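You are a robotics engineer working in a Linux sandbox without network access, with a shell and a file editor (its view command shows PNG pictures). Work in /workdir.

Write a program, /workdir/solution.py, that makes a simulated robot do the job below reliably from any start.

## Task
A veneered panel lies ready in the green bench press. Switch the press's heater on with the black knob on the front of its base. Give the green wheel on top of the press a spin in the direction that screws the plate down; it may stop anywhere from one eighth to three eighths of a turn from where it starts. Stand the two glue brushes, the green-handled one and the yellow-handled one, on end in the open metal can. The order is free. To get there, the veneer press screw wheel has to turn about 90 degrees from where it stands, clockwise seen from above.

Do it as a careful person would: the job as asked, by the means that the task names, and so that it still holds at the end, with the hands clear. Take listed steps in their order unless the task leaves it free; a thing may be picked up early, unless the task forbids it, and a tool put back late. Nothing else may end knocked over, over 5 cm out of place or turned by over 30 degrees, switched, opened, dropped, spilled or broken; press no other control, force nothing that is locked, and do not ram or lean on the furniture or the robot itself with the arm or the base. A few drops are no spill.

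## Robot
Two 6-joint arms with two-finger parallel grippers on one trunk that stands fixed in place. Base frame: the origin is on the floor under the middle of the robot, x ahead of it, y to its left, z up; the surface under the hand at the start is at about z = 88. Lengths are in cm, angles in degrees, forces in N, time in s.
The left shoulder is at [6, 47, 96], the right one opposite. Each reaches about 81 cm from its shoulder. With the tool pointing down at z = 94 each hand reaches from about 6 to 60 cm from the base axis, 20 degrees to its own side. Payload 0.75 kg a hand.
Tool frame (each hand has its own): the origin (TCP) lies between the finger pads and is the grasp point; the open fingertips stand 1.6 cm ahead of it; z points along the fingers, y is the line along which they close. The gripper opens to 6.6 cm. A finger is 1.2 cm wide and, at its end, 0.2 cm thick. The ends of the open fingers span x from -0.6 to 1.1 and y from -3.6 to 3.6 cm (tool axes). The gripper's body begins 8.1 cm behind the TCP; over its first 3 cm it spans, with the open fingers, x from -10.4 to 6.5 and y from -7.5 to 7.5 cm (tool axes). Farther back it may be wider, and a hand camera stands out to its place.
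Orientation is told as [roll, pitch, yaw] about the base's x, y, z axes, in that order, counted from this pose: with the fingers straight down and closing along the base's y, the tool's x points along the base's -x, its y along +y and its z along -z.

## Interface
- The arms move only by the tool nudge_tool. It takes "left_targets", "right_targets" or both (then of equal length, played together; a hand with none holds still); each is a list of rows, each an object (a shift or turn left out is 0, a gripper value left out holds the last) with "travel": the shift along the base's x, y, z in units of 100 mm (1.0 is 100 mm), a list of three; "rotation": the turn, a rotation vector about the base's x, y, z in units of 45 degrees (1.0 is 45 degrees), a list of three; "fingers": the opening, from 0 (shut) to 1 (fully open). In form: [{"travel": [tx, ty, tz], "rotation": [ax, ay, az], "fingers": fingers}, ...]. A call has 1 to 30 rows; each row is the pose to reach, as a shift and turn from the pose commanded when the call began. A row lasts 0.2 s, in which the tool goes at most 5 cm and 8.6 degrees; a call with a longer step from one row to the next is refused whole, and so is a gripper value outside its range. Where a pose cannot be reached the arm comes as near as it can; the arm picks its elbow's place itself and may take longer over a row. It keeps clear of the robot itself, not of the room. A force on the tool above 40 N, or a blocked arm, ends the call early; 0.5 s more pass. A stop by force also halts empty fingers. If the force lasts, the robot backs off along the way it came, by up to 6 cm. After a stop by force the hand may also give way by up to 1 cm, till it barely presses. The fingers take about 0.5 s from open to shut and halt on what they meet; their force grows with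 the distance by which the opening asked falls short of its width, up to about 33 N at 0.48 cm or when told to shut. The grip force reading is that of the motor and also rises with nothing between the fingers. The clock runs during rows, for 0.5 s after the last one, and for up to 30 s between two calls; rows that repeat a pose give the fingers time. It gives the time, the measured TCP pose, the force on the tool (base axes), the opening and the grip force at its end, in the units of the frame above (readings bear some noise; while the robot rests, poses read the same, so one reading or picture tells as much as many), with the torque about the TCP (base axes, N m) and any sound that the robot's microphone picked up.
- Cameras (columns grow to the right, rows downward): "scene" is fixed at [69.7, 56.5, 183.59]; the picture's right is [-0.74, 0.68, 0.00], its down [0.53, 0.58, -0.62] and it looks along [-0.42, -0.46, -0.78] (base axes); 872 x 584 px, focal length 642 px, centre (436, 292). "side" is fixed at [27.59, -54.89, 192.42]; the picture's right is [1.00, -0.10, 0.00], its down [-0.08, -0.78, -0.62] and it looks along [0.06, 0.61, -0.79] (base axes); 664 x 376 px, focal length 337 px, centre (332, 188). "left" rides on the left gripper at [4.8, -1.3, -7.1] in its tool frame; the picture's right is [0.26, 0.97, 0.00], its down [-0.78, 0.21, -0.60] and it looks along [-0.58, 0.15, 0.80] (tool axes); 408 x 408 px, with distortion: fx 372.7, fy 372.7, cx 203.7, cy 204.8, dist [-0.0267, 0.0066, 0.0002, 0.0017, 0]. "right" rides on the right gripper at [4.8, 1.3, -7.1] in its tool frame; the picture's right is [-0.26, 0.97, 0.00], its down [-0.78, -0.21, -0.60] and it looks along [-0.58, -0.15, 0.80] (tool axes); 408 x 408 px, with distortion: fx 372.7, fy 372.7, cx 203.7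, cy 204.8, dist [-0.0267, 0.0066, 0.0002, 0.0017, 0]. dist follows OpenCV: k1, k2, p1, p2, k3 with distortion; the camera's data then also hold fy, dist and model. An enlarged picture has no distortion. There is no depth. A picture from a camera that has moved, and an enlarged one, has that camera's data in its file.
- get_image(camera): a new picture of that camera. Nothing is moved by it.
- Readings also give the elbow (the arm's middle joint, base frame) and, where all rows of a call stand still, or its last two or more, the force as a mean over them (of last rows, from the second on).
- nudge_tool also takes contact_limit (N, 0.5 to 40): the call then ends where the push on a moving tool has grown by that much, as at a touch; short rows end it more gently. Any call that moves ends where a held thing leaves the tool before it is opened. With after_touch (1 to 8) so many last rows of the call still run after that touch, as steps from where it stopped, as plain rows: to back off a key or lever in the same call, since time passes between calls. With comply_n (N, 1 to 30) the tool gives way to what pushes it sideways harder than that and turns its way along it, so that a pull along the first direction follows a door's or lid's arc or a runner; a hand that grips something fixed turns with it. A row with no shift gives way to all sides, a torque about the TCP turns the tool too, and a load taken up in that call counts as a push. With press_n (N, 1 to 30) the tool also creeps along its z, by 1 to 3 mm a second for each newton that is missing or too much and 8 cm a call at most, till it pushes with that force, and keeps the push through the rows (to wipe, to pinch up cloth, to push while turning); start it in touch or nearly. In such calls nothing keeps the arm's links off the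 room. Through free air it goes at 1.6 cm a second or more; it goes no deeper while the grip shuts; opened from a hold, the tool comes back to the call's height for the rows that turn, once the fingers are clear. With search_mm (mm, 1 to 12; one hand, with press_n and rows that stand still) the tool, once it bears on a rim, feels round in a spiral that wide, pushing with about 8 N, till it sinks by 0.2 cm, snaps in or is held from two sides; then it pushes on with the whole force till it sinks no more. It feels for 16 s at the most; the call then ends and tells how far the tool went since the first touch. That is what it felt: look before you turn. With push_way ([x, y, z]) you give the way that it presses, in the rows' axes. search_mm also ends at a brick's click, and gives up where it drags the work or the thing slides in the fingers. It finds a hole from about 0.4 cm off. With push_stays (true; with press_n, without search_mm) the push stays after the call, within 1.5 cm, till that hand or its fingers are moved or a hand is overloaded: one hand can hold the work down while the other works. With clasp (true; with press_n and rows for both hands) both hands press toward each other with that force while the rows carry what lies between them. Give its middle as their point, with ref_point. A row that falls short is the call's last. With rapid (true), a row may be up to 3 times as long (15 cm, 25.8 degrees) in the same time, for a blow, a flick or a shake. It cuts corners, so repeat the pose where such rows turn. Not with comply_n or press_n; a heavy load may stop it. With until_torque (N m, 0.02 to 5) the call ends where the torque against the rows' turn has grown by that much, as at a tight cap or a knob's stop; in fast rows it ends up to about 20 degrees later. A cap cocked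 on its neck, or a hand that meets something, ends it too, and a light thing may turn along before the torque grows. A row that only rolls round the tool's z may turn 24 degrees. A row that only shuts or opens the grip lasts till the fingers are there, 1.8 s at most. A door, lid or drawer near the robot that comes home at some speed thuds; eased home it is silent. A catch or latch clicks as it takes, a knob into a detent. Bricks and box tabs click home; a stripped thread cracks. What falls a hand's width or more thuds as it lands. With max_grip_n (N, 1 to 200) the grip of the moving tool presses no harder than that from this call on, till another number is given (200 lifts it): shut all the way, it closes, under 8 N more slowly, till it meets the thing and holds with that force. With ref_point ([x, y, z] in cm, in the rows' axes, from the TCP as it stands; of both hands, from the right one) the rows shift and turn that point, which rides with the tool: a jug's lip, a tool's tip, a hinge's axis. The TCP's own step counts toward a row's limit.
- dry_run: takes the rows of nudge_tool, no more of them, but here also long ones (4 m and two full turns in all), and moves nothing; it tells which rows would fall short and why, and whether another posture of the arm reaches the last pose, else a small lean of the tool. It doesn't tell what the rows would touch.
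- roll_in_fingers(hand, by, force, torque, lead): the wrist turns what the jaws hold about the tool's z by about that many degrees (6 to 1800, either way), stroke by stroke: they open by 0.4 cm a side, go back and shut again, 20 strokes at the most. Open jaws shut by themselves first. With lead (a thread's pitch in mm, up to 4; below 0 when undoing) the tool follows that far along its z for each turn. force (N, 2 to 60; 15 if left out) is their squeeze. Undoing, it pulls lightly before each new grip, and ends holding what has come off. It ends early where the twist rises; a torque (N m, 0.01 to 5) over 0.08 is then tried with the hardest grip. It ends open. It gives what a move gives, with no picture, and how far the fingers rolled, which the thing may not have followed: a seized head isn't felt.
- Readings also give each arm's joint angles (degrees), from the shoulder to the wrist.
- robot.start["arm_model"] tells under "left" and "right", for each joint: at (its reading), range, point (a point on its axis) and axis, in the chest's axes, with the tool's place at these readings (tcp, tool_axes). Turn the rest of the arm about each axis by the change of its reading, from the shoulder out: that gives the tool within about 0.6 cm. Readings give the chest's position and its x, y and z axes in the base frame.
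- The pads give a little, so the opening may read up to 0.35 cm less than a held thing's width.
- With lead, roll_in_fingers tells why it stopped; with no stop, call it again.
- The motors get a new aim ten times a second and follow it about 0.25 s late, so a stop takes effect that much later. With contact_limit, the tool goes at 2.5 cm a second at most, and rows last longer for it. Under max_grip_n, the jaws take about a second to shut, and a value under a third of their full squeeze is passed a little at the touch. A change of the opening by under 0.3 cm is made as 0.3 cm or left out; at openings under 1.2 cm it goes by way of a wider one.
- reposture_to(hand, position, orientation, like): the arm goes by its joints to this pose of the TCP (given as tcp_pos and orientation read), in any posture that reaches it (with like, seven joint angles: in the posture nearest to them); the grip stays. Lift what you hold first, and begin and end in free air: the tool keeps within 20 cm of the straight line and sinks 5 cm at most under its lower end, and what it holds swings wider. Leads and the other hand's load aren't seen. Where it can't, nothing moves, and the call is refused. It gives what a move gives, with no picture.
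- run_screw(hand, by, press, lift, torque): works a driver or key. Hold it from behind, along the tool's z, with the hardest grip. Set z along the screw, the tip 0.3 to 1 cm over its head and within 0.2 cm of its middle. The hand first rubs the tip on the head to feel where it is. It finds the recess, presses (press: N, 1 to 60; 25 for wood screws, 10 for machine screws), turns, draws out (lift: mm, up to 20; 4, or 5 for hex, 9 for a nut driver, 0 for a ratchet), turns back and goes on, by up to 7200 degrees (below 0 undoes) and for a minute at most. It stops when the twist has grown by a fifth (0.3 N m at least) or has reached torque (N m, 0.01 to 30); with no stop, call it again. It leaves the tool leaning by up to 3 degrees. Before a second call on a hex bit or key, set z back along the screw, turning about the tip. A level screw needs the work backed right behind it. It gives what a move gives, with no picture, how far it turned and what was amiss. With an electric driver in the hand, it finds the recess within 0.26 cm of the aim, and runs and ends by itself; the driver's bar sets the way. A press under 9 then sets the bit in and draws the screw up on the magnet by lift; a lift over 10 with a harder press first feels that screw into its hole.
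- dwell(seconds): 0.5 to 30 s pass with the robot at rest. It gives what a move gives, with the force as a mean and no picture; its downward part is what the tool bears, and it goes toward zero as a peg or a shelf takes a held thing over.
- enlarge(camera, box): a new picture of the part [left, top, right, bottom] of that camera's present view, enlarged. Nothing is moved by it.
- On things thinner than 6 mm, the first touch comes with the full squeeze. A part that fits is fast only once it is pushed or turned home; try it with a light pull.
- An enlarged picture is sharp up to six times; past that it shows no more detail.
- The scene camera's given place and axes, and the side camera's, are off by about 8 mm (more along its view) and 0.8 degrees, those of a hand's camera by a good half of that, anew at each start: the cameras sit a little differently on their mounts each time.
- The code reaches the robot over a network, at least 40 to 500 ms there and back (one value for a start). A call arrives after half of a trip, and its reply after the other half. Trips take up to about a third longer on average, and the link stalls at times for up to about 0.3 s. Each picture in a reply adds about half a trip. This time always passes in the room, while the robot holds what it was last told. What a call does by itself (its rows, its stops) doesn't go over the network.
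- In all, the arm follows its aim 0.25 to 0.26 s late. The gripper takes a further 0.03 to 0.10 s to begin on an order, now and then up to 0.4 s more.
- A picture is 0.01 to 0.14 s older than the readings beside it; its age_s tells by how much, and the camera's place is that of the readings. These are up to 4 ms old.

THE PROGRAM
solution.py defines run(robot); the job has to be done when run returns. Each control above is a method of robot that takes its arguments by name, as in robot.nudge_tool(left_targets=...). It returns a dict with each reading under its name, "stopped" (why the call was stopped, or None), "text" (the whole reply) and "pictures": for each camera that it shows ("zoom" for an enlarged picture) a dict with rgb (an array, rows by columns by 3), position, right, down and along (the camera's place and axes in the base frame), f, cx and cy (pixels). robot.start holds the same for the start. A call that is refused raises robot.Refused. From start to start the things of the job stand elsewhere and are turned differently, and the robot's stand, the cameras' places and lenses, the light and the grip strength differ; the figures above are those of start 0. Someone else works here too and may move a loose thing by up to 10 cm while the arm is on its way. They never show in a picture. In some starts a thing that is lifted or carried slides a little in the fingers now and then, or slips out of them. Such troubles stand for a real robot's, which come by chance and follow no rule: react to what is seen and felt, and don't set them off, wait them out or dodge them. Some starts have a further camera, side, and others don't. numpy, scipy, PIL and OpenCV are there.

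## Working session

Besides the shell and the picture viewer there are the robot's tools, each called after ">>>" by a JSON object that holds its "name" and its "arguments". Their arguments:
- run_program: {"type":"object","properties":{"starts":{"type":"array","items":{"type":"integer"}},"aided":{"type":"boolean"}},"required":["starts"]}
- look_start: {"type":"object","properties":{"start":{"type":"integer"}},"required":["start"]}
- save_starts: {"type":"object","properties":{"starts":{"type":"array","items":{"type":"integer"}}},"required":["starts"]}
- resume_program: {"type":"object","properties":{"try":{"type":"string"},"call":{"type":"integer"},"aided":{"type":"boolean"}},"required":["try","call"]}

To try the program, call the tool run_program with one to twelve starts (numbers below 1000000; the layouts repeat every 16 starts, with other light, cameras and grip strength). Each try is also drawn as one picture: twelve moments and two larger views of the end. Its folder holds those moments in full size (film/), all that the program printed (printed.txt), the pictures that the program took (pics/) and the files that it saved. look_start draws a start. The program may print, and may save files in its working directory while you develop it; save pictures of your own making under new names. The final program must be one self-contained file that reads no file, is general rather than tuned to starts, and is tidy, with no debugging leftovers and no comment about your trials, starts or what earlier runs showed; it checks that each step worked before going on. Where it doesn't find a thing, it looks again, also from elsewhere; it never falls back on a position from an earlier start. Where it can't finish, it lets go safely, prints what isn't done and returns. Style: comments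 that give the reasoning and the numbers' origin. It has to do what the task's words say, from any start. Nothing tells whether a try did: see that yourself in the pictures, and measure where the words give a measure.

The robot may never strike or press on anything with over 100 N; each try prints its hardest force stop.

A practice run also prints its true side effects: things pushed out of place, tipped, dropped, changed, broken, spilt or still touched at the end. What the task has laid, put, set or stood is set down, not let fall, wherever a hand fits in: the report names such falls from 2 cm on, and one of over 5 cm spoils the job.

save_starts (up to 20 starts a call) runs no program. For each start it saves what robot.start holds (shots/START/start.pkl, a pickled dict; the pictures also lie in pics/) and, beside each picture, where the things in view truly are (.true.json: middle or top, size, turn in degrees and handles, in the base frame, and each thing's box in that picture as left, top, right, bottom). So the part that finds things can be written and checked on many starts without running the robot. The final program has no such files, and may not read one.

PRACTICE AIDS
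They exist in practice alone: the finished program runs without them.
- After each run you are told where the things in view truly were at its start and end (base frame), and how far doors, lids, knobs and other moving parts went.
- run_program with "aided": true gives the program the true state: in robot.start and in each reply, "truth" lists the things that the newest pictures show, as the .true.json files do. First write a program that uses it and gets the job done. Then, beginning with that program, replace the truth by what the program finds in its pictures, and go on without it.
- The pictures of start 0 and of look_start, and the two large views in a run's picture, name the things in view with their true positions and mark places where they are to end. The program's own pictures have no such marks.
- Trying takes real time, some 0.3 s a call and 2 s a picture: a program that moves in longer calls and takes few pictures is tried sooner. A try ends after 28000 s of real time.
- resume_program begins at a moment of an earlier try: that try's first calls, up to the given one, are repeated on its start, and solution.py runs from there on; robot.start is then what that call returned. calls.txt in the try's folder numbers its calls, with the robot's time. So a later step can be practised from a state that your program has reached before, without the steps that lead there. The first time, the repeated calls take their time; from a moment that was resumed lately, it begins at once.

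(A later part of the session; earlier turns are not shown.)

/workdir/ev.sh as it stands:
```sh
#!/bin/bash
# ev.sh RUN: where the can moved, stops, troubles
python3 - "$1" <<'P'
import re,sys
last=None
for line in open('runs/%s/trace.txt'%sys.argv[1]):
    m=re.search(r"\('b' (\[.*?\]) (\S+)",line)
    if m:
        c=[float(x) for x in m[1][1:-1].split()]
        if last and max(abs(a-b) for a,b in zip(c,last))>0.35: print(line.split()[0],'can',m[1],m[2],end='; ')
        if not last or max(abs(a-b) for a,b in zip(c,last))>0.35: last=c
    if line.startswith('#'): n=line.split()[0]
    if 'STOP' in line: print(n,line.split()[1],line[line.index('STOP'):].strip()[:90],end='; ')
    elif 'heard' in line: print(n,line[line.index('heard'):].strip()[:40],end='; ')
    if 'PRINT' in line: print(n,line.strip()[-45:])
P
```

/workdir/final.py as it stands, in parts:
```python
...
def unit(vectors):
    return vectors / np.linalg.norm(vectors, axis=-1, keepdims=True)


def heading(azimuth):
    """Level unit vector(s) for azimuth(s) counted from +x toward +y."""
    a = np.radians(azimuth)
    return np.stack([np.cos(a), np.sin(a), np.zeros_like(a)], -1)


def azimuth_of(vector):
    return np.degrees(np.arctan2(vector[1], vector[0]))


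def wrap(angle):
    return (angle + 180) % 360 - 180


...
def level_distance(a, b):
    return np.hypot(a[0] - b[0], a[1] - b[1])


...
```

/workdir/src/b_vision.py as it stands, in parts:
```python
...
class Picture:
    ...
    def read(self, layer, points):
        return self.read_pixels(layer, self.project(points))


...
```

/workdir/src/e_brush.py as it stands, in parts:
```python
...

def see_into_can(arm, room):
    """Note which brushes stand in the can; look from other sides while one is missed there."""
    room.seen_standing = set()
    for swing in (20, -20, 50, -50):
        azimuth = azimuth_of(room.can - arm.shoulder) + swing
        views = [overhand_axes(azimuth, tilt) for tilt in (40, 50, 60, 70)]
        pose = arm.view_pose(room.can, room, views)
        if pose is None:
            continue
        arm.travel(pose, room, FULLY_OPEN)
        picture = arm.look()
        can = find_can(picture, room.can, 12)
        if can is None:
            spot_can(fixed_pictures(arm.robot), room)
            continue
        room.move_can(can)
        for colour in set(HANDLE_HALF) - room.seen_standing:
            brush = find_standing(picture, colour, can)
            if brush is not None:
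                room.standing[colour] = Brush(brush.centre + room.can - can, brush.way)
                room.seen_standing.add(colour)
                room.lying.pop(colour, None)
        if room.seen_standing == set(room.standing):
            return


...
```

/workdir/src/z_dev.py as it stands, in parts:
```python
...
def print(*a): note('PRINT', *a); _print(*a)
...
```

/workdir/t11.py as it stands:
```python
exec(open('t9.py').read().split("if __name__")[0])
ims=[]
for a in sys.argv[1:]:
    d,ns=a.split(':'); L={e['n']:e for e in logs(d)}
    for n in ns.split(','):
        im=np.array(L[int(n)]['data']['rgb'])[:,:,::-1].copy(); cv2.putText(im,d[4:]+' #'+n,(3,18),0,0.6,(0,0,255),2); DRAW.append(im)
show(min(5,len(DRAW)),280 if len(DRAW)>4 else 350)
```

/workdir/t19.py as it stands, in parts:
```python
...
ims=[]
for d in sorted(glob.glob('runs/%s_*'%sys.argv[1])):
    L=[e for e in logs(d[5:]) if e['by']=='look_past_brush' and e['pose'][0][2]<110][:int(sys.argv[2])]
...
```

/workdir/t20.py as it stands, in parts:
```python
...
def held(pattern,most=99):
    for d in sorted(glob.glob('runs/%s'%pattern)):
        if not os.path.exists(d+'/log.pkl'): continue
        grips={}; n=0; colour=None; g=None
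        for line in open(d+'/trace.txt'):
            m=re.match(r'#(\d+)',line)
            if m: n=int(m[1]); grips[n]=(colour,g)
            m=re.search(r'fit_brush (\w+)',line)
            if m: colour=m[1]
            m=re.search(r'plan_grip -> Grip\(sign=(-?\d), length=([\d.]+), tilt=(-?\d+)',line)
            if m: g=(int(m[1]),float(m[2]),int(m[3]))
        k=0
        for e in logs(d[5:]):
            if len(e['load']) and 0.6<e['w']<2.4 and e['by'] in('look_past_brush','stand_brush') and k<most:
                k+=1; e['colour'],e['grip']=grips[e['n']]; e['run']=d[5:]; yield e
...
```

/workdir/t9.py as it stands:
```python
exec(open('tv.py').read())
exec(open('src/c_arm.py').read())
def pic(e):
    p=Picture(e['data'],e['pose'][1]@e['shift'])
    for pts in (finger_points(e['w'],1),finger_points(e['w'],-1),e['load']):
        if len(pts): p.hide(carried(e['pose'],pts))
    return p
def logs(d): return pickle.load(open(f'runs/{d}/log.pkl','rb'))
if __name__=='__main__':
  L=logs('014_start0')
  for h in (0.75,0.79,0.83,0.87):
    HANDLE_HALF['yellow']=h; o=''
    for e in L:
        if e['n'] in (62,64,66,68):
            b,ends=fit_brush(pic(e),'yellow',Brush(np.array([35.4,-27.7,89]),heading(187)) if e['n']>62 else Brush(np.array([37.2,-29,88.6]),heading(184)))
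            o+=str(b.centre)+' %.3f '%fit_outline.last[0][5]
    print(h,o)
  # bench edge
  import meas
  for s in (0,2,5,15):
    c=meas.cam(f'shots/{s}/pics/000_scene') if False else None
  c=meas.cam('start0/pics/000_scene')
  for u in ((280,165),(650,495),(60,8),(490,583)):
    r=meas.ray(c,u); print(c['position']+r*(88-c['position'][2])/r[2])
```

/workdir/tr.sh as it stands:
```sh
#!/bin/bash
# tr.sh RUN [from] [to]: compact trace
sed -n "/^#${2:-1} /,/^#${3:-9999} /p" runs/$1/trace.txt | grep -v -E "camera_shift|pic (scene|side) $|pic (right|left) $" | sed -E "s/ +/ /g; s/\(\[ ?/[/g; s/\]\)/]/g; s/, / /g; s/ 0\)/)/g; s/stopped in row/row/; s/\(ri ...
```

>>> {"name": "run_program", "arguments": {"starts": [45,46,67,72,75,76,74,68], "aided": true}}

```text
start 45: the program ran to its end; ended at 235 s after 143 calls; force stops 1, the hardest at 40 N; side effects: none; picture: runs/018_start45/film.png
truly, at the start (base frame, cm): veneer press heater switch middle [56.8, 36.0, 91.6], turned to -0.0 degrees (shut 0.0, open 90.0); veneer press screw wheel middle [72.7, 23.0, 122.3], turned to 0.0 degrees (shut 0.0, open 1800.0); glue brush middle [43.7, -18.7, 88.6], turned 180.0 degrees; boiler can middle [43.0, -3.7, 93.5], turned 53.0 degrees; hide glue brush middle [60.2, -37.7, 88.6], turned -86.0 degrees; glue rag middle [45.3, -44.7, 88.3], its own corners [[36.9, -52.5, 88.4], [52.6, -53.0, 88.3], [53.4, -37.3, 88.3], [37.7, -36.8, 88.4]], 100% lying open
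truly, at the end (base frame, cm): veneer press heater switch middle [56.8, 36.0, 91.6], turned to 90.0 degrees (shut 0.0, open 90.0); veneer press screw wheel middle [73.0, 23.3, 122.3], turned to 83.3 degrees (shut 0.0, open 1800.0); glue brush middle [38.6, -5.3, 98.1], turned -162.0 degrees; boiler can middle [42.8, -3.7, 93.5], turned 55.0 degrees; hide glue brush middle [47.2, -3.4, 98.1], turned 20.0 degrees; glue rag middle [45.3, -44.7, 88.3], its own corners [[36.9, -52.5, 88.4], [52.6, -53.0, 88.3], [53.4, -37.3, 88.3], [37.7, -36.8, 88.4]], 100% lying open
truly, parts that move: veneer press heater switch turns from 0 (shut) to 90 (open) degrees: -0 at the start, -0 to 90 on the way, 90 at the end; veneer press screw wheel turns from 0 (shut) to 1800 (open) degrees: 0 at the start, 0 to 83.4 on the way, 83.3 at the end; veneer press platen slides from 0 (shut) to 40 (open) mm: 0 at the start, 0 to 1.9 on the way, 1.9 at the end; brad tacker trigger slides from 0 (shut) to 4 (open) mm: -0 at the start, -0 to -0 on the way, -0 at the end; palm sander pad turns from 0 (shut) to 360 (open) degrees: -0 at the start, -0 to -0 on the way, -0 at the end
Trouble in standing the green brush in the can: it does not lie where it was seen
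The whole job is done.

start 46: the program ran to its end; ended at 204 s after 134 calls; force stops 0; side effects: none; picture: runs/018_start46/film.png
truly, at the start (base frame, cm): veneer press heater switch middle [46.8, 36.0, 91.6], turned to -0.0 degrees (shut 0.0, open 90.0); veneer press screw wheel middle [62.7, 23.0, 122.3], turned to 0.0 degrees (shut 0.0, open 1800.0); glue brush middle [33.1, -20.4, 88.6], turned 5.0 degrees; boiler can middle [37.7, 4.4, 93.5], turned -142.0 degrees; hide glue brush middle [46.6, -26.5, 88.6], turned -177.0 degrees; glue rag middle [35.3, -44.7, 88.3], its own corners [[26.9, -52.5, 88.4], [42.6, -53.0, 88.3], [43.4, -37.3, 88.3], [27.7, -36.8, 88.4]], 100% lying open; brad tacker trigger middle [60.8, -67.0, 104.3], slid to -0.0 (shut 0.0, open 0.4); veneer press platen middle [63.0, 23.0, 103.2], slid to 0.0 (shut 0.0, open 4.0); brad tacker safety nose middle [57.6, -67.0, 89.1], slid to -0.0 (shut 0.0, open 0.4); tack cloth middle [36.2, 73.3, 80.3], its own corners [[28.6, 63.9, 80.4], [45.2, 65.7, 80.4], [43.6, 82.3, 80.3], [27.0, 80.5, 80.4]], 100% lying open; sander battery middle [41.0, -88.0, 101.0], turned -90.0 degrees
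truly, at the end (base frame, cm): veneer press heater switch middle [46.8, 36.0, 91.6], turned to 90.0 degrees (shut 0.0, open 90.0); veneer press screw wheel middle [63.0, 23.3, 122.3], turned to 88.8 degrees (shut 0.0, open 1800.0); glue brush middle [32.7, 3.2, 98.1], turned 13.0 degrees; boiler can middle [36.9, 4.2, 93.5], turned -141.0 degrees; hide glue brush middle [37.0, 6.3, 96.1], turned 93.0 degrees; glue rag middle [35.3, -44.7, 88.3], its own corners [[26.9, -52.5, 88.4], [42.6, -53.0, 88.3], [43.4, -37.3, 88.3], [27.7, -36.8, 88.4]], 100% lying open; brad tacker trigger middle [60.8, -67.0, 104.3], slid to -0.0 (shut 0.0, open 0.4); veneer press platen middle [63.0, 23.0, 103.0], slid to 0.2 (shut 0.0, open 4.0); brad tacker safety nose middle [57.6, -67.0, 89.1], slid to -0.0 (shut 0.0, open 0.4); laid-up veneer panel middle [63.0, 23.0, 97.4], turned 0.0 degrees
truly, parts that move: veneer press heater switch turns from 0 (shut) to 90 (open) degrees: -0 at the start, -0 to 90 on the way, 90 at the end; veneer press screw wheel turns from 0 (shut) to 1800 (open) degrees: 0 at the start, 0 to 88.8 on the way, 88.8 at the end; brad tacker trigger slides from 0 (shut) to 4 (open) mm: -0 at the start, -0 to -0 on the way, -0 at the end; veneer press platen slides from 0 (shut) to 40 (open) mm: 0 at the start, 0 to 2 on the way, 2 at the end; brad tacker safety nose slides from 0 (shut) to 4 (open) mm: -0 at the start, -0 to -0 on the way, -0 at the end; knob drawer slides from 0 (shut) to 306 (open) mm: 0 at the start, 0 to 0 on the way, 0 at the end
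Trouble in standing the green brush in the can: it does not lie where it was seen
The whole job is done.

start 67: the program ran to its end; ended at 209 s after 129 calls; force stops 0; side effects: none; picture: runs/018_start67/film.png
truly, at the start (base frame, cm): veneer press heater switch middle [46.8, 36.0, 91.6], turned to -0.0 degrees (shut 0.0, open 90.0); veneer press screw wheel middle [62.7, 23.0, 122.3], turned to 0.0 degrees (shut 0.0, open 1800.0); glue brush middle [36.0, -22.6, 88.6], turned 10.0 degrees; boiler can middle [33.8, -4.3, 93.5], turned 84.0 degrees; hide glue brush middle [45.5, -28.5, 88.6], turned 3.0 degrees; glue rag middle [35.3, -44.7, 88.3], its own corners [[26.9, -52.5, 88.4], [42.6, -53.0, 88.3], [43.4, -37.3, 88.3], [27.7, -36.8, 88.4]], 100% lying open; brad tacker trigger middle [60.8, -67.0, 104.3], slid to -0.0 (shut 0.0, open 0.4); veneer press platen middle [63.0, 23.0, 103.2], slid to 0.0 (shut 0.0, open 4.0); brad tacker safety nose middle [57.6, -67.0, 89.1], slid to -0.0 (shut 0.0, open 0.4); tack cloth middle [36.2, 73.3, 80.3], its own corners [[28.6, 63.9, 80.4], [45.2, 65.7, 80.4], [43.6, 82.3, 80.3], [27.0, 80.5, 80.4]], 100% lying open
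truly, at the end (base frame, cm): veneer press heater switch middle [46.8, 36.0, 91.6], turned to 90.0 degrees (shut 0.0, open 90.0); veneer press screw wheel middle [63.0, 23.3, 122.3], turned to 87.4 degrees (shut 0.0, open 1800.0); glue brush middle [29.2, -8.1, 98.1], turned 20.0 degrees; boiler can middle [33.0, -5.5, 93.5], turned 74.0 degrees; hide glue brush middle [37.4, -4.7, 98.2], turned -157.0 degrees; glue rag middle [35.3, -44.7, 88.3], its own corners [[26.9, -52.5, 88.4], [42.6, -53.0, 88.3], [43.4, -37.3, 88.3], [27.7, -36.8, 88.4]], 100% lying open; brad tacker trigger middle [60.8, -67.0, 104.3], slid to -0.0 (shut 0.0, open 0.4); veneer press platen middle [63.0, 23.0, 103.0], slid to 0.19 (shut 0.0, open 4.0); brad tacker safety nose middle [57.6, -67.0, 89.1], slid to -0.0 (shut 0.0, open 0.4); laid-up veneer panel middle [63.0, 23.0, 97.4], turned 0.0 degrees
truly, parts that move: veneer press heater switch turns from 0 (shut) to 90 (open) degrees: -0 at the start, -0 to 90 on the way, 90 at the end; veneer press screw wheel turns from 0 (shut) to 1800 (open) degrees: 0 at the start, 0 to 87.4 on the way, 87.4 at the end; brad tacker trigger slides from 0 (shut) to 4 (open) mm: -0 at the start, -0 to -0 on the way, -0 at the end; veneer press platen slides from 0 (shut) to 40 (open) mm: 0 at the start, 0 to 1.9 on the way, 1.9 at the end; brad tacker safety nose slides from 0 (shut) to 4 (open) mm: -0 at the start, -0 to -0 on the way, -0 at the end
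The whole job is done.

start 72: the program ran to its end; ended at 206 s after 119 calls; force stops 0; side effects: none; picture: runs/018_start72/film.png
truly, at the start (base frame, cm): veneer press heater switch middle [56.8, 36.0, 91.6], turned to -0.0 degrees (shut 0.0, open 90.0); veneer press screw wheel middle [72.7, 23.0, 122.3], turned to 0.0 degrees (shut 0.0, open 1800.0); glue brush middle [48.0, -24.6, 88.6], turned -180.0 degrees; boiler can middle [43.8, -14.6, 93.5], turned -80.0 degrees; hide glue brush middle [58.3, -36.9, 88.6], turned -93.0 degrees; glue rag middle [45.3, -44.7, 88.3], its own corners [[36.9, -52.5, 88.4], [52.6, -53.0, 88.3], [53.4, -37.3, 88.3], [37.7, -36.8, 88.4]], 100% lying open
truly, at the end (base frame, cm): veneer press heater switch middle [56.8, 36.0, 91.6], turned to 90.0 degrees (shut 0.0, open 90.0); veneer press screw wheel middle [73.0, 23.3, 122.3], turned to 91.3 degrees (shut 0.0, open 1800.0); glue brush middle [38.9, -15.2, 98.1], turned -176.0 degrees; boiler can middle [43.2, -14.5, 93.5], turned -79.0 degrees; hide glue brush middle [57.0, -37.4, 88.6], turned -95.0 degrees
truly, parts that move: veneer press heater switch turns from 0 (shut) to 90 (open) degrees: -0 at the start, -0 to 90 on the way, 90 at the end; veneer press screw wheel turns from 0 (shut) to 1800 (open) degrees: 0 at the start, 0 to 91.3 on the way, 91.3 at the end; veneer press platen slides from 0 (shut) to 40 (open) mm: 0 at the start, 0 to 2 on the way, 2 at the end; brad tacker trigger slides from 0 (shut) to 4 (open) mm: -0 at the start, -0 to -0 on the way, -0 at the end; palm sander pad turns from 0 (shut) to 360 (open) degrees: -0 at the start, -0 to -0 on the way, -0 at the end
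Trouble in standing the green brush in the can: it does not lie where it was seen
Trouble in standing the yellow brush in the can: stopped in row 8 (right hand): the held thing left the tool; the commanded pose is now the measured one
Refused: 1.0015151515151517 is not a number from 0 to 1

start 75: the program ran to its end; ended at 383 s after 201 calls; force stops 1, the hardest at 40 N; side effects: none; picture: runs/018_start75/film.png
truly, at the start (base frame, cm): veneer press heater switch middle [51.8, 41.0, 91.6], turned to -0.0 degrees (shut 0.0, open 90.0); veneer press screw wheel middle [67.7, 28.0, 122.3], turned to 0.0 degrees (shut 0.0, open 1800.0); glue brush middle [34.2, -14.5, 88.6], turned 98.0 degrees; boiler can middle [43.5, 5.3, 93.5], turned 55.0 degrees; hide glue brush middle [58.1, -20.4, 88.6], turned -168.0 degrees; glue rag middle [40.3, -39.7, 88.3], its own corners [[31.9, -47.5, 88.4], [47.6, -48.0, 88.3], [48.4, -32.3, 88.3], [32.7, -31.8, 88.4]], 100% lying open; brad tacker trigger middle [65.8, -62.0, 104.3], slid to -0.0 (shut 0.0, open 0.4); sander battery middle [46.0, -83.0, 101.0], turned -90.0 degrees; veneer press platen middle [68.0, 28.0, 103.2], slid to 0.0 (shut 0.0, open 4.0); brad tacker safety nose middle [62.6, -62.0, 89.1], slid to -0.0 (shut 0.0, open 0.4)
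truly, at the end (base frame, cm): veneer press heater switch middle [51.8, 41.0, 91.6], turned to 90.0 degrees (shut 0.0, open 90.0); veneer press screw wheel middle [68.0, 28.3, 122.3], turned to 85.5 degrees (shut 0.0, open 1800.0); glue brush middle [38.2, 5.9, 98.0], turned 1.0 degrees; boiler can middle [42.6, 5.2, 93.5], turned 59.0 degrees; hide glue brush middle [43.2, 7.2, 96.1], turned 78.0 degrees; glue rag middle [40.3, -39.7, 88.3], its own corners [[31.9, -47.5, 88.4], [47.6, -48.0, 88.3], [48.4, -32.3, 88.3], [32.7, -31.8, 88.4]], 100% lying open; brad tacker trigger middle [65.8, -62.0, 104.3], slid to -0.0 (shut 0.0, open 0.4); sander battery middle [46.0, -83.0, 101.0], turned -90.0 degrees; veneer press platen middle [68.0, 28.0, 103.0], slid to 0.19 (shut 0.0, open 4.0)
truly, parts that move: veneer press heater switch turns from 0 (shut) to 90 (open) degrees: -0 at the start, -0 to 90 on the way, 90 at the end; veneer press screw wheel turns from 0 (shut) to 1800 (open) degrees: 0 at the start, 0 to 85.5 on the way, 85.5 at the end; brad tacker trigger slides from 0 (shut) to 4 (open) mm: -0 at the start, -0 to -0 on the way, -0 at the end; veneer press platen slides from 0 (shut) to 40 (open) mm: 0 at the start, 0 to 1.9 on the way, 1.9 at the end; brad tacker safety nose slides from 0 (shut) to 4 (open) mm: -0 at the start, -0 to -0 on the way, -0 at the end
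Trouble in standing the green brush in the can: it does not lie where it was seen
Trouble in standing the green brush in the can: it is not seen standing in the can
The whole job is done.

start 76: the program ran to its end; ended at 189 s after 123 calls; force stops 0; side effects: none; picture: runs/018_start76/film.png
truly, at the start (base frame, cm): veneer press heater switch middle [51.8, 36.0, 91.6], turned to -0.0 degrees (shut 0.0, open 90.0); veneer press screw wheel middle [67.7, 23.0, 122.3], turned to 0.0 degrees (shut 0.0, open 1800.0); glue brush middle [55.2, -31.2, 88.6], turned -83.0 degrees; boiler can middle [39.5, -9.6, 93.5], turned -180.0 degrees; hide glue brush middle [41.5, -24.9, 88.6], turned 174.0 degrees; glue rag middle [40.3, -44.7, 88.3], its own corners [[31.9, -52.5, 88.4], [47.6, -53.0, 88.3], [48.4, -37.3, 88.3], [32.7, -36.8, 88.4]], 100% lying open; brad tacker trigger middle [65.8, -67.0, 104.3], slid to -0.0 (shut 0.0, open 0.4)
truly, at the end (base frame, cm): veneer press heater switch middle [51.8, 36.0, 91.6], turned to 90.0 degrees (shut 0.0, open 90.0); veneer press screw wheel middle [68.0, 23.3, 122.3], turned to 91.9 degrees (shut 0.0, open 1800.0); glue brush middle [42.4, -8.0, 98.1], turned 21.0 degrees; boiler can middle [38.4, -9.8, 93.5], turned -176.0 degrees; hide glue brush middle [37.8, -7.7, 96.1], turned 93.0 degrees; glue rag middle [40.3, -44.7, 88.3], its own corners [[31.9, -52.5, 88.4], [47.6, -53.0, 88.3], [48.4, -37.3, 88.3], [32.7, -36.8, 88.4]], 100% lying open; brad tacker trigger middle [65.8, -67.0, 104.3], slid to -0.0 (shut 0.0, open 0.4)
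truly, parts that move: veneer press heater switch turns from 0 (shut) to 90 (open) degrees: -0 at the start, -0 to 90 on the way, 90 at the end; veneer press screw wheel turns from 0 (shut) to 1800 (open) degrees: 0 at the start, 0 to 91.9 on the way, 91.9 at the end; brad tacker trigger slides from 0 (shut) to 4 (open) mm: -0 at the start, -0 to -0 on the way, -0 at the end; veneer press platen slides from 0 (shut) to 40 (open) mm: 0 at the start, 0 to 2 on the way, 2 at the end; brad tacker safety nose slides from 0 (shut) to 4 (open) mm: -0 at the start, -0 to -0 on the way, -0 at the end; tacker battery release key slides from 0 (shut) to 4 (open) mm: -0 at the start, -0 to -0 on the way, -0 at the end
The whole job is done.

start 74: the program ran to its end; ended at 240 s after 127 calls; force stops 0; side effects: none; picture: runs/018_start74/film.png
truly, at the start (base frame, cm): veneer press heater switch middle [56.8, 36.0, 91.6], turned to -0.0 degrees (shut 0.0, open 90.0); veneer press screw wheel middle [72.7, 23.0, 122.3], turned to 0.0 degrees (shut 0.0, open 1800.0); glue brush middle [44.3, -16.8, 88.6], turned -95.0 degrees; boiler can middle [53.8, -11.4, 93.5], turned 92.0 degrees; hide glue brush middle [44.7, -30.1, 88.6], turned -2.0 degrees; glue rag middle [45.3, -44.7, 88.3], its own corners [[36.9, -52.5, 88.4], [52.6, -53.0, 88.3], [53.4, -37.3, 88.3], [37.7, -36.8, 88.4]], 100% lying open
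truly, at the end (base frame, cm): veneer press heater switch middle [56.8, 36.0, 91.6], turned to 90.0 degrees (shut 0.0, open 90.0); veneer press screw wheel middle [73.0, 23.3, 122.3], turned to 89.7 degrees (shut 0.0, open 1800.0); glue brush middle [53.9, -12.4, 96.3], turned -98.0 degrees; boiler can middle [53.2, -10.0, 93.5], turned 89.0 degrees; hide glue brush middle [52.3, -5.6, 98.1], turned -73.0 degrees; glue rag middle [45.3, -44.7, 88.3], its own corners [[36.9, -52.5, 88.4], [52.6, -53.0, 88.3], [53.4, -37.3, 88.3], [37.7, -36.8, 88.4]], 100% lying open
truly, parts that move: veneer press heater switch turns from 0 (shut) to 90 (open) degrees: -0 at the start, -0 to 90 on the way, 90 at the end; veneer press screw wheel turns from 0 (shut) to 1800 (open) degrees: 0 at the start, 0 to 89.7 on the way, 89.7 at the end; veneer press platen slides from 0 (shut) to 40 (open) mm: 0 at the start, 0 to 2 on the way, 2 at the end; knob drawer slides from 0 (shut) to 306 (open) mm: 0 at the start, 0 to 0 on the way, 0 at the end; glide drawer slides from 0 (shut) to 306 (open) mm: 0 at the start, 0 to 0 on the way, 0 at the end; clamp cupboard door turns from 0 (shut) to 100 (open) degrees: 0 at the start, 0 to 0 on the way, 0 at the end
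The whole job is done.

start 68: the program ran to its end; ended at 199 s after 124 calls; force stops 0; side effects: none; picture: runs/018_start68/film.png
truly, at the start (base frame, cm): veneer press heater switch middle [46.8, 36.0, 91.6], turned to -0.0 degrees (shut 0.0, open 90.0); veneer press screw wheel middle [62.7, 23.0, 122.3], turned to 0.0 degrees (shut 0.0, open 1800.0); glue brush middle [45.3, -19.0, 88.6], turned 0.0 degrees; boiler can middle [35.7, -8.0, 93.5], turned 169.0 degrees; hide glue brush middle [38.7, -24.4, 88.6], turned 171.0 degrees; glue rag middle [35.3, -44.7, 88.3], its own corners [[26.9, -52.5, 88.4], [42.6, -53.0, 88.3], [43.4, -37.3, 88.3], [27.7, -36.8, 88.4]], 100% lying open; brad tacker trigger middle [60.8, -67.0, 104.3], slid to -0.0 (shut 0.0, open 0.4); veneer press platen middle [63.0, 23.0, 103.2], slid to 0.0 (shut 0.0, open 4.0); brad tacker safety nose middle [57.6, -67.0, 89.1], slid to -0.0 (shut 0.0, open 0.4); tack cloth middle [36.2, 73.3, 80.3], its own corners [[28.6, 63.9, 80.4], [45.2, 65.7, 80.4], [43.6, 82.3, 80.3], [27.0, 80.5, 80.4]], 100% lying open; sander battery middle [41.0, -88.0, 101.0], turned -90.0 degrees; laid-up veneer panel middle [63.0, 23.0, 97.4], turned 0.0 degrees
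truly, at the end (base frame, cm): veneer press heater switch middle [46.8, 36.0, 91.6], turned to 89.5 degrees (shut 0.0, open 90.0); veneer press screw wheel middle [63.0, 23.3, 122.3], turned to 87.5 degrees (shut 0.0, open 1800.0); glue brush middle [33.1, -3.8, 98.1], turned 104.0 degrees; boiler can middle [34.2, -8.3, 93.5], turned 158.0 degrees; hide glue brush middle [30.1, -8.4, 98.1], turned -180.0 degrees; glue rag middle [35.3, -44.7, 88.3], its own corners [[26.9, -52.5, 88.4], [42.6, -53.0, 88.3], [43.4, -37.3, 88.3], [27.7, -36.8, 88.4]], 100% lying open; brad tacker trigger middle [60.8, -67.0, 104.3], slid to -0.0 (shut 0.0, open 0.4); veneer press platen middle [63.0, 23.0, 103.0], slid to 0.19 (shut 0.0, open 4.0); brad tacker safety nose middle [57.6, -67.0, 89.1], slid to -0.0 (shut 0.0, open 0.4); laid-up veneer panel middle [63.0, 23.0, 97.4], turned 0.0 degrees; sander battery middle [41.0, -88.0, 101.0], turned -90.0 degrees
truly, parts that move: veneer press heater switch turns from 0 (shut) to 90 (open) degrees: -0 at the start, -0 to 89.5 on the way, 89.5 at the end; veneer press screw wheel turns from 0 (shut) to 1800 (open) degrees: 0 at the start, 0 to 87.5 on the way, 87.5 at the end; brad tacker trigger slides from 0 (shut) to 4 (open) mm: -0 at the start, -0 to -0 on the way, -0 at the end; veneer press platen slides from 0 (shut) to 40 (open) mm: 0 at the start, 0 to 1.9 on the way, 1.9 at the end; brad tacker safety nose slides from 0 (shut) to 4 (open) mm: -0 at the start, -0 to -0 on the way, -0 at the end; knob drawer slides from 0 (shut) to 306 (open) mm: 0 at the start, 0 to 0 on the way, 0 at the end; glide drawer slides from 0 (shut) to 306 (open) mm: 0 at the start, 0 to 0 on the way, 0 at the end; clamp cupboard door turns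 from 0 (shut) to 100 (open) degrees: 0 at the start, 0 to 0 on the way, 0 at the end
The whole job is done.
```

```bash
cd /workdir && for s in 45 46 72 75; do echo "== $s"; ./ev.sh 018_start$s; done; cat > ctx.sh <<'E'
#!/bin/bash
# ctx.sh RUN pattern before after
grep -v -E "camera_shift|pic (scene|side) $|pic (right|left) $|pointed" runs/$1/trace.txt | grep -B$3 -A$4 -E "$2" | sed -E "s/ +/ /g; s/\(\[ ?/[/g; s/\]\)/]/g; s/, / /g; s/stopped in row/row/; s/\(right hand\): //; s/ q \[[^]]*\]//" | cut -c1-${W:-150}
E
chmod +x ctx.sh; for s in 45 46 72 75; do echo "== $s"; ./ctx.sh 018_start$s "does not lie" 7 0; done
```

```text
== 45
#38 heard: click; #56 in the can: it does not lie where it was seen
#72 set_fingers STOP stopped in row 1 (right hand): the force on the tool passed its limit at 40 N (the re; #143 PRINT The whole job is done.
== 46
#32 heard: click; #50 in the can: it does not lie where it was seen
#82 can [36.9 4.2 93.5] -141.0; #134 PRINT The whole job is done.
== 72
#32 heard: click; #50 in the can: it does not lie where it was seen
#84 can [43.2 -14.5 93.5] -79.0; #113 pick_brush STOP stopped in row 8 (right hand): the held thing left the tool; the commanded pose is no; #118 l; the commanded pose is now the measured one
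#118 .0015151515151517 is not a number from 0 to 1
== 75
#32 heard: click; #50 in the can: it does not lie where it was seen
#67 set_fingers STOP stopped in row 1 (right hand): the force on the tool passed its limit at 40 N (the re; #92 can [43.6 4.8 93.5] 54.0; #101 n the can: it is not seen standing in the can
#150 can [42.6 5.2 93.5] 59.0; #201 PRINT The whole job is done.
== 45
 fit_brush green -> [43.21 -18.7  89.23] [1.  0.02 -0.04])| x [ 1. -2.06 0.02] on 44/44
#52 pick_brush r t79 n6 p [ 32.98 -19.03 98.4 ] F [-1 1 5] w 5.00 
 fit_brush green -> [42.41 -18.78 89.53] [1.  0.02 -0.02])| x [0.11 0.78 0.01] on 35/35
#54 pick_brush r t80 n4 p [ 37.09 -19.17 92.7 ] F [-8 -9 1] w 5.00 
#55 pic right [('g' [41.6 -28.1 88.6] -174.0 0 1.2) ('b' [43.0 -3.7 93.5] 53.0 0 11.0) ('h' [60.2 -37.7 88.6] -86.0 0 1.2)]
 fit_brush green -> None| x [0. 0. 0.] on 0/37
#56 pick_brush r t84 n11 p [ 24.22 -18.85 104.81] F [ 1 1 -8] w 5.00 
PRINT Trouble in standing the green brush in the can: it does not lie where it was seen
== 46
 fit_brush green -> [31.58 -21.06 89.3 ] [-1.  -0.04 0.06])| x [2.3 3.22 0.03] on 44/44
#46 pick_brush r t66 n5 p [ 22.66 -21.39 98.57] F [0 2 7] w 5.00 
 fit_brush green -> [31.51 -20.89 89.58] [-1.  -0.04 0.07])| x [-0.12 0.82 0.02] on 44/44
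#48 pick_brush r t68 n4 p [ 26.68 -21.07 93.5 ] F [0 3 7] w 5.00 
#49 pic right [('g' [35.8 -15.6 88.6] 1.0 0 1.2) ('b' [37.7 4.4 93.5] -142.0 0 11.0) ('h' [46.6 -26.5 88.6] -177.0 0 1.2)]
 fit_brush green -> None| x [0. 0. 0.] on 0/44
#50 pick_brush r t71 n10 p [ 16.14 -21.66 104.78] F [ 2 2 -8] w 5.00 
PRINT Trouble in standing the green brush in the can: it does not lie where it was seen
== 72
 fit_brush green -> [48.32 -24.8  89.47] [1.  -0.03 0.02])| x [-1.81 0.88 0.03] on 44/44
#46 pick_brush r t77 n4 p [ 52.92 -26.39 95.7 ] F [27 8 4] w 4.99 
 fit_brush green -> [48.59 -24.78 89.34] [1.  -0.04 0.01])| x [-0.23 -0.36 0.01] on 44/44
#48 pick_brush r t78 n2 p [ 52.92 -25.69 93. ] F [26 9 2] w 4.99 
#49 pic right [('g' [43.0 -25.4 88.6] -180.0 0 1.2) ('b' [43.8 -14.6 93.5] -80.0 0 11.0) ('h' [58.3 -36.9 88.6] -93.0 0 1.2)]
 fit_brush green -> None| x [ 4.79 -11.06 -0.13] on 30/44
#50 pick_brush r t81 n9 p [ 53.39 -27.49 106.9 ] F [-10 -2 -3] w 4.99 
PRINT Trouble in standing the green brush in the can: it does not lie where it was seen
== 75
 fit_brush green -> [34.92 -13.87 90.06] [0.1  -0.99 -0.04])| x [-0.09 -2.43 0.02] on 44/44
#46 pick_brush r t72 n6 p [ 35.8 -24.12 98.52] F [ 2 -1 6] w 4.99 
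 fit_brush green -> [34.74 -14.92 90.22] [0.09 -1.  -0.02])| x [-0.6 1.44 0.01] on 44/44
#48 pick_brush r t74 n4 p [ 35.19 -19.95 93.88] F [3 1 6] w 4.99 
#49 pic right [('g' [39.6 -17.0 88.6] 98.0 0 1.2) ('b' [43.5 5.3 93.5] 55.0 0 11.0) ('h' [58.1 -20.4 88.6] -168.0 0 1.2)]
 fit_brush green -> None| x [0. 0. 0.] on 0/44
#50 pick_brush r t77 n11 p [ 36.4 -33.48 104.99] F [ -2 2 -10] w 4.99 
PRINT Trouble in standing the green brush in the can: it does not lie where it was seen
```

```bash
cd /workdir && ./ctx.sh 018_start45 "STOP" 5 4; echo; ./ctx.sh 018_start72 "STOP" 12 0; echo;  W=150 ./tr.sh 018_start75 61 102 | grep -v -E "pointed|spot_brush" | sed -E "s/ q \[[^]]*\]//; s/\('h'.*//"
```

```text
#67 settle r t99 n2 p [ 35.54 -28.82 92.31] F [-10 -6 2] w 5.00 
#68 feel_down r t102 n8 p [ 35.97 -28.62 90.33] F [0 2 7] w 5.00 press_n=6 
#69 feel_down r t104 n8 p [ 35.95 -28.6 89.92] F [-3 0 6] w 4.99 press_n=6 
#70 feel_down r t106 n8 p [ 36. -28.59 89.93] F [-6 0 14] w 5.02 press_n=6 
 fit_brush green -> [39.87 -28.28 89.03] [0.99 0.13 0. ])| x [ 0.07 0.88 -0.03] on 36/38
#72 set_fingers r t108 n3 p [ 36.06 -28.9 89.91] F [-3 -3 -2] w 3.40 STOP row 1 the force on the tool passed its limit at 40 N (the readings are from 
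#73 feel_down r t110 n8 p [ 36.21 -28.84 89.9 ] F [-3 -1 7] w 3.41 press_n=6 
#74 set_fingers r t111 n3 p [ 36.23 -28.95 89.89] F [-2 0 7] w 1.50 
#75 pick_brush r t114 n9 p [ 34.81 -28.73 101.63] F [ 2 2 -9] w 1.49 
#76 travel r t118 n18 p [ 40.28 -20.15 118.53] F [-17 -5 -11] w 1.49 

 spot_brush yellow -> ([58.37 -36.77 88.6 ] 84 0.59)
 fit_brush yellow -> [58.62 -36.55 88.57] [0.07 1.  0.02])| x [ 2.06 1.3 -0. ] on 44/44
#103 pick_brush r t177 n6 p [ 56.47 -45.21 96.56] F [ 2 -2 6] w 4.99 
 fit_brush yellow -> [58.74 -36.14 88.13] [0.07 1.  0.04])| x [ 0.04 0.74 -0. ] on 38/38
#105 pick_brush r t178 n4 p [ 57.78 -41.27 91.5 ] F [ 0 -1 5] w 4.99 
 fit_brush yellow -> [58.68 -36.44 88.38] [0.08 1.  0.01])| x [-0.51 -1.22 -0. ] on 35/35
#107 feel_down r t181 n8 p [ 57.89 -41.22 90.34] F [ 4 -2 14] w 5.08 press_n=6 
#108 feel_down r t183 n8 p [ 57.87 -41.22 90.34] F [ 2 -1 12] w 5.05 press_n=6 
 fit_brush yellow -> [58.76 -36.32 88.34] [0.08 1.  0.02])| x [0.1 0.11 0. ] on 38/38
#110 set_fingers r t185 n3 p [ 57.78 -41.21 90.11] F [-4 -2 6] w 2.61 
#111 feel_down r t188 n8 p [ 57.83 -41.22 90.1 ] F [-6 -2 9] w 2.70 press_n=6 
#112 set_fingers r t189 n3 p [ 57.93 -41.17 90.09] F [ 2 -2 8] w 1.51 
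#113 pick_brush r t192 n9 p [ 56.14 -40.98 98.13] F [10 -1 3] w 0.00 STOP row 8 the held thing left the tool; the commanded pose is now the measured o

#61 settle r t93 n2 p [ 40.69 -22.51 92.61] F [7 2 6] w 4.99 
#62 feel_down r t95 n8 p [ 40.71 -22.42 90.32] F [4 1 6] w 4.99 press_n=6 
#63 feel_down r t98 n8 p [ 40.74 -22.45 90.27] F [ 1 -2 12] w 5.04 press_n=6 
 fit_brush green -> [40.58 -17.8  89.52] [0.07 -1.  -0.03])| x [-0.42 -0.65 -0. ] on 44/44
#65 set_fingers r t99 n3 p [ 40.48 -22.41 90.22] F [-3 -5 14] w 2.82 
#66 feel_down r t102 n8 p [ 40.45 -22.42 90.22] F [-5 -4 12] w 2.77 press_n=6 
#67 set_fingers r t103 n3 p [ 40.36 -22.39 90.25] F [-4 0 -1] w 1.65 STOP row 1 the force on the tool passed its limit at 40 
#68 pick_brush r t105 n9 p [ 41.17 -22.41 102.19] F [ -2 0 -10] w 1.58 
#69 travel r t111 n28 p [ 37.96 -11.04 119.09] F [-16 -10 -12] w 1.58 
#70 pic right [('g' [39.7 -17.7 88.6] 98.0 0 1.2) ('b' [43.5 5.3 93.5] 55.0 0 11.0) 
 look_past_brush green -> (20 (8.5))
 find_can -> [ 43.59 5.68 100.83]| x [2.49 1.46] on 46/48
 aim -> az 100 cost 2.2 centre-can [-3.64 2.58] sure False
#71 lower_into_can r t114 n6 p [ 41. 6.24 117.37] F [ 0 -1 4] w 1.58 
 look_past_brush green -> ((8.5) (8.5))
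 grey_around -> True
#73 feel_down r t116 n8 p [ 41.24 6.55 113.88] F [13 11 8] w 1.58 press_n=6 
#74 feel_down r t118 n8 p [ 41.21 6.61 111.2 ] F [13 12 4] w 1.58 press_n=6 
#75 lower_into_can r t120 n5 p [ 40.89 6.34 106.69] F [11 9 4] w 1.58 
 look_past_brush green -> ((8.5) (8.5))
 grey_around -> True
#77 lower_into_can r t122 n5 p [ 39.8 7.45 106.12] F [9 6 4] w 1.58 
#78 feel_down r t124 n8 p [ 39.63 7.35 104.44] F [4 3 5] w 1.58 press_n=6 
#79 feel_down r t127 n8 p [ 39.58 7.33 102. ] F [5 2 6] w 1.58 press_n=6 
#80 feel_down r t129 n8 p [ 39.63 7.44 101.4 ] F [ 5 3 10] w 1.58 press_n=6 
#81 feel_down r t131 n8 p [ 39.63 7.44 101.4 ] F [ 3 2 10] w 1.56 press_n=6 
 lower_into_can green -> True
#82 pic right [('g' [39.7 -17.7 88.6] 98.0 0 1.2) ('b' [43.5 5.4 93.5] 55.0 0 11.0) 
#83 unload r t133 n1 p [ 39.63 7.43 101.38] F [-4 -5 6] w 1.54 
#84 set_fingers r t134 n3 p [ 39.6 7.43 101.36] F [-5 -6 6] w 2.13 
#85 set_fingers r t136 n3 p [ 39.6 7.44 101.38] F [-5 -6 7] w 3.19 
#86 set_fingers r t137 n3 p [ 39.6 7.43 101.38] F [-3 -3 7] w 4.40 
#87 set_fingers r t139 n3 p [ 39.59 7.42 101.35] F [-5 -6 6] w 5.48 
#88 set_fingers r t140 n3 p [ 39.57 7.42 101.35] F [-2 -1 7] w 6.58 
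#89 let_go r t143 n8 p [39.08 5.22 99.33] F [15 16 -4] w 6.60 
#90 let_go r t145 n8 p [ 40.09 0.56 111.3 ] F [-2 0 -8] w 6.58 
#91 travel r t147 n6 p [ 43.84 -9.69 123.18] F [ 0 0 -11] w 6.58 
#92 pic right [('g' [39.7 -17.7 88.6] 98.0 0 1.2) ('b' [43.6 4.8 93.5] 54.0 0 11.0) 
 find_can -> [ 43.38 5.43 101.03]| x [1.89 1.56] on 72/72
 find_standing green -> None
 find_standing yellow -> None
#93 travel r t154 n30 p [ 38.43 -6.05 123.63] F [-13 -17 -21] w 6.58 
#94 travel r t159 n20 p [ 36.13 -3.61 125.54] F [11 23 20] w 6.58 
 find_can -> [42.74 5.6 99.09]| x [2.06 1.05] on 71/72
 find_standing green -> None
 find_standing yellow -> None
#96 travel r t166 n30 p [ 42.24 -4.05 114.13] F [-19 -14 -11] w 6.58 
#97 travel r t170 n17 p [ 48.6 -7.79 115.06] F [8 3 7] w 6.58 
 find_can -> [ 43.97 4.74 101.19]| x [1.8 2.69] on 72/72
 find_standing green -> None
 find_standing yellow -> None
#99 travel r t178 n30 p [ 32.39 -2.19 106.14] F [ 9 22 6] w 6.58 
#100 travel r t181 n13 p [ 25.02 0.37 118.22] F [ 1 25 9] w 6.58 
 find_can -> [43.15 4.56 97.62]| x [1.32 3.02] on 66/72
 find_standing green -> None
 find_standing yellow -> None
PRINT Trouble in standing the green brush in the can: it is not seen standing in the can
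#102 set_fingers r t183 n3 p [ 25. 0.36 118.26] F [ 2 23 7] w 6.58 max_grip_n=200 
```

```bash
cd /workdir && python3 t11.py 018_start75:64,70,76,82,92 018_start72:109; ls runs/018_start75/film | head -20; W=150 ./tr.sh 018_start75 102 125 | grep -v -E "pointed|feel_down" | sed -E "s/ q \[[^]]*\]//; s/\('h'.*//" | head -20
```

```text
00_0s.png
01_13s.png
02_36s.png
03_57s.png
04_77s.png
05_102s.png
06_134s.png
07_178s.png
08_227s.png
09_264s.png
10_325s.png
11_383s.png
#102 set_fingers r t183 n3 p [ 25. 0.36 118.26] F [ 2 23 7] w 6.58 max_grip_n=200 
#103 withdraw r t185 n6 p [ 17.66 -0.67 124.3 ] F [ 6 -24 -14] w 6.58 
#104 travel r t192 n30 p [ 35.29 -4.87 114.23] F [14 18 13] w 6.58 
#105 travel r t196 n17 p [ 43.33 -10.78 121.44] F [18 10 12] w 6.58 
 find_can -> [ 43.59 5.32 101.03]| x [2.3 1.64] on 72/72
 find_standing green -> None
 find_standing yellow -> None
#107 travel r t203 n30 p [ 38.69 -6.5 122.26] F [-13 -18 -19] w 6.58 
#108 travel r t208 n20 p [ 36.42 -4.16 125.37] F [ -5 -13 -14] w 6.58 
 find_can -> [42.74 5.6 99.14]| x [2.17 1.58] on 72/72
 find_standing green -> None
 find_standing yellow -> None
#110 travel r t216 n30 p [ 42.49 -3.58 113.78] F [-21 -15 -13] w 6.58 
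#111 travel r t219 n16 p [ 48.72 -7.3 114.39] F [-14 -7 -4] w 6.58 
 find_can -> [ 43.97 4.73 101.18]| x [1.75 2.62] on 71/72
 find_standing green -> None
 find_standing yellow -> None
#113 travel r t227 n30 p [ 32.42 -1.79 106.11] F [10 27 8] w 6.58 
#114 travel r t230 n13 p [ 25.22 0.42 118.25] F [ 0 23 8] w 6.58 
 find_can -> [43.16 4.58 97.62]| x [1.33 2.89] on 67/72
```

View /workdir/my/t.png

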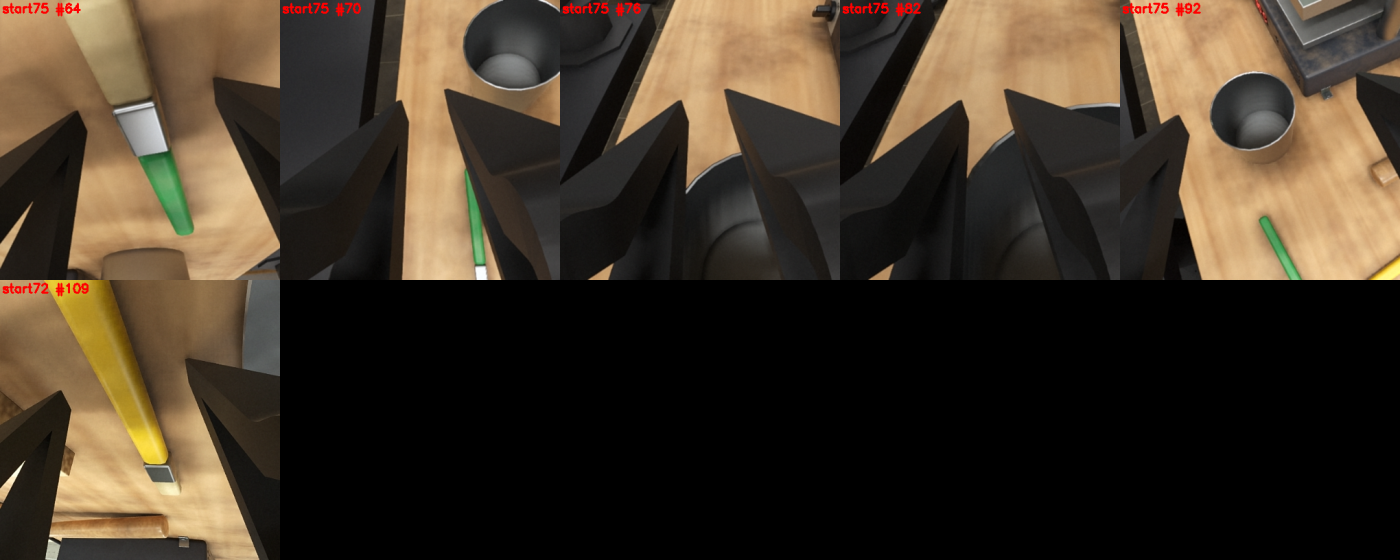

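```bash
cd /workdir && cat > t22.py <<'E'
exec(open('t9.py').read().split("if __name__")[0])
import glob,os,re
for d in sorted(glob.glob('runs/%s_*'%sys.argv[1])):
    L=logs(d[5:]); T=open(d+'/trace.txt').read()
    for i,e in enumerate(L):
        if e['by']!='let_go': continue
        pre=T[:T.index('\n#%d '%e['n'])]
        colour=re.findall(r'look_past_brush (\w+)',pre)[-1]; n={'green':'glue brush','yellow':'hide glue brush'}[colour]
        g=re.findall(r'Grip\(sign=(-?\d), length=([\d.]+), tilt=(-?\d+)',pre)[-1]; est=re.findall(r'look_past_brush.*?([-\d.]+)\)*\n',pre)[-1]
        az,plan=re.findall(r'aim -> az (\S+) .*centre-can \[(.*?)\]',pre)[-1]; az=float(az); plan=np.array([float(x) for x in plan.split()]+[0]); o=unit(plan); f=heading(az)
        t=e['truth'][n]; can=np.array(e['truth']['boiler can']['centre']); can0=np.array(L[i-2]['truth']['boiler can']['centre']); c=np.array(t['centre'])-can0
        nxt=[x for x in L[i+1:] if x['by']=='see_into_can']
        z=nxt[0]['truth'][n]['centre'][2] if nxt else 0
        print(d[9:],colour[0],g,est,'az %.0f side %.0f'%(az,wrap(azimuth_of(o)-az)),'out %.1f fwd %.1f'%(c@o,(c-plan)@f),'push %.1f'%level_distance(can,can0),'tilt',t['tilt'],'yaw-az %.0f'%wrap(t['yaw']-az),'-> z',z,'q',e['q'].round())
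E
python3 t22.py 018; python3 t22.py 017
```

```text
start45 g ('1', '14.5', '30') 32.0 az 110 side 90 out 4.7 fwd 0.0 push 0.2 tilt 90 yaw-az 88 -> z 98.1 q [33. 17. 91. 65. 64. 70.]
start45 y ('1', '14.5', '20') 25.0 az 95 side -90 out 4.4 fwd -0.2 push 0.0 tilt 87 yaw-az -75 -> z 98.1 q [29. 34. 70. 71. 66. 94.]
start46 g ('-1', '14.5', '30') 38.0 az 103 side 90 out 5.1 fwd -0.1 push 0.8 tilt 90 yaw-az -92 -> z 98.1 q [49. 14. 93. 63. 43. 84.]
start46 y ('1', '14.5', '20') 25.0 az 92 side -90 out 3.9 fwd -0.1 push 0.0 tilt 86 yaw-az -62 -> z 96.1 q [ 41.  30.  74.  70.  53. 100.]
start67 g ('-1', '14.5', '30') 32.0 az 115 side 90 out 5.8 fwd -1.5 push 1.4 tilt 90 yaw-az -95 -> z 98.1 q [ 38.   2. 112.  66.  61.  65.]
start67 y ('-1', '14.5', '20') 23.0 az 117 side -90 out 4.0 fwd -1.4 push 0.0 tilt 90 yaw-az 84 -> z 98.2 q [32. 29. 81. 70. 82. 80.]
start68 g ('1', '14.5', '10') 7.0 az 114 side 0 out 5.4 fwd 0.9 push 0.7 tilt 80 yaw-az 10 -> z 98.1 q [35. 22. 91. 81. 75. 70.]
start68 y ('1', '14.5', '20') 26.0 az 115 side 90 out 5.3 fwd 1.4 push 1.5 tilt 83 yaw-az 65 -> z 98.1 q [ 33.   8. 109.  73.  68.  57.]
start72 g ('1', '14.5', '30') 35.0 az 100 side 90 out 4.8 fwd 0.1 push 0.6 tilt 88 yaw-az 84 -> z 98.1 q [ 23.   2. 108.  61.  62.  70.]
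start74 g ('1', '14.5', '20') 15.0 az 69 side -90 out 3.6 fwd 1.3 push 0.0 tilt 93 yaw-az -112 -> z 96.3 q [18. 30. 79. 88. 52. 85.]
start74 y ('-1', '14.5', '30') 32.0 az 16 side 91 out 5.9 fwd -0.0 push 1.5 tilt 91 yaw-az -82 -> z 98.1 q [  54.   25.   82.  -65.   41. -108.]
start75 g ('-1', '14.5', '20') 8.5 az 100 side 45 out -10.2 fwd -25.2 push 0.1 tilt 0 yaw-az -2 -> z 88.6 q [44. 36. 75. 90. 51. 66.]
start75 g ('-1', '14.5', '20') 21.0 az 86 side 90 out 5.5 fwd 0.7 push 1.1 tilt 90 yaw-az -88 -> z 98.0 q [ 47.  21.  94. 102.  35.  54.]
start75 y ('1', '14.5', '20') 26.0 az 76 side -90 out 3.6 fwd 0.6 push 0.0 tilt 85 yaw-az -49 -> z 96.1 q [ 40.  31.  71.  66.  39. 111.]
start76 g ('1', '14.5', '20') 18.0 az 107 side -90 out 3.9 fwd 0.5 push 0.0 tilt 89 yaw-az -84 -> z 98.1 q [23. 31. 77. 76. 81. 83.]
start76 y ('1', '14.5', '20') 26.0 az 109 side 90 out 5.5 fwd 0.3 push 1.1 tilt 84 yaw-az 64 -> z 96.1 q [ 27.   8. 110.  74.  68.  56.]
start1 g ('-1', '14.5', '20') 16.0 az 79 side 91 out 1.8 fwd -0.1 push 0.0 tilt 97 yaw-az -49 -> z 96.2 q [ 40.  24.  98. 111.  38.  43.]
start1 y ('1', '16.5', '20') 18.0 az 67 side -90 out 6.2 fwd 0.6 push 1.8 tilt 91 yaw-az -93 -> z 98.1 q [33. 32. 78. 87. 36. 91.]
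start10 g ('1', '14.5', '30') 61.5 az 17 side -135 out 6.1 fwd -3.3 push 0.5 tilt 66 yaw-az -6 -> z 88.6 q [  39.   12.   88.  -11.   43. -151.]
start10 g ('-1', '14.5', '30') 30 az 17 side 90 out 5.4 fwd 0.1 push 1.0 tilt 92 yaw-az -79 -> z 98.0 q [  54.   25.   80.  -64.   42. -111.]
start10 y ('-1', '14.5', '30') 30 az 82 side 90 out 5.4 fwd 1.1 push 1.0 tilt 90 yaw-az -85 -> z 98.1 q [27. 18. 94. 73. 45. 73.]
start12 g ('1', '14.5', '20') 18.0 az 109 side -45 out 4.8 fwd 0.7 push 0.3 tilt 81 yaw-az -33 -> z 98.1 q [30. 30. 74. 69. 77. 86.]
start12 y ('1', '14.5', '20') 16.5 az -24 side -90 out 4.3 fwd -0.1 push 0.0 tilt 102 yaw-az -149 -> z 96.8 q [ 75.  36.  77. -95.  51. -77.]
start7 g ('-1', '14.5', '30') 28.0 az 110 side 90 out 4.3 fwd -0.9 push 0.1 tilt 92 yaw-az -84 -> z 98.1 q [34. 19. 92. 70. 64. 65.]
start7 y ('1', '14.5', '20') 21.0 az 95 side -90 out 5.2 fwd -0.9 push 0.8 tilt 91 yaw-az -94 -> z 98.2 q [30. 37. 69. 76. 65. 90.]
```

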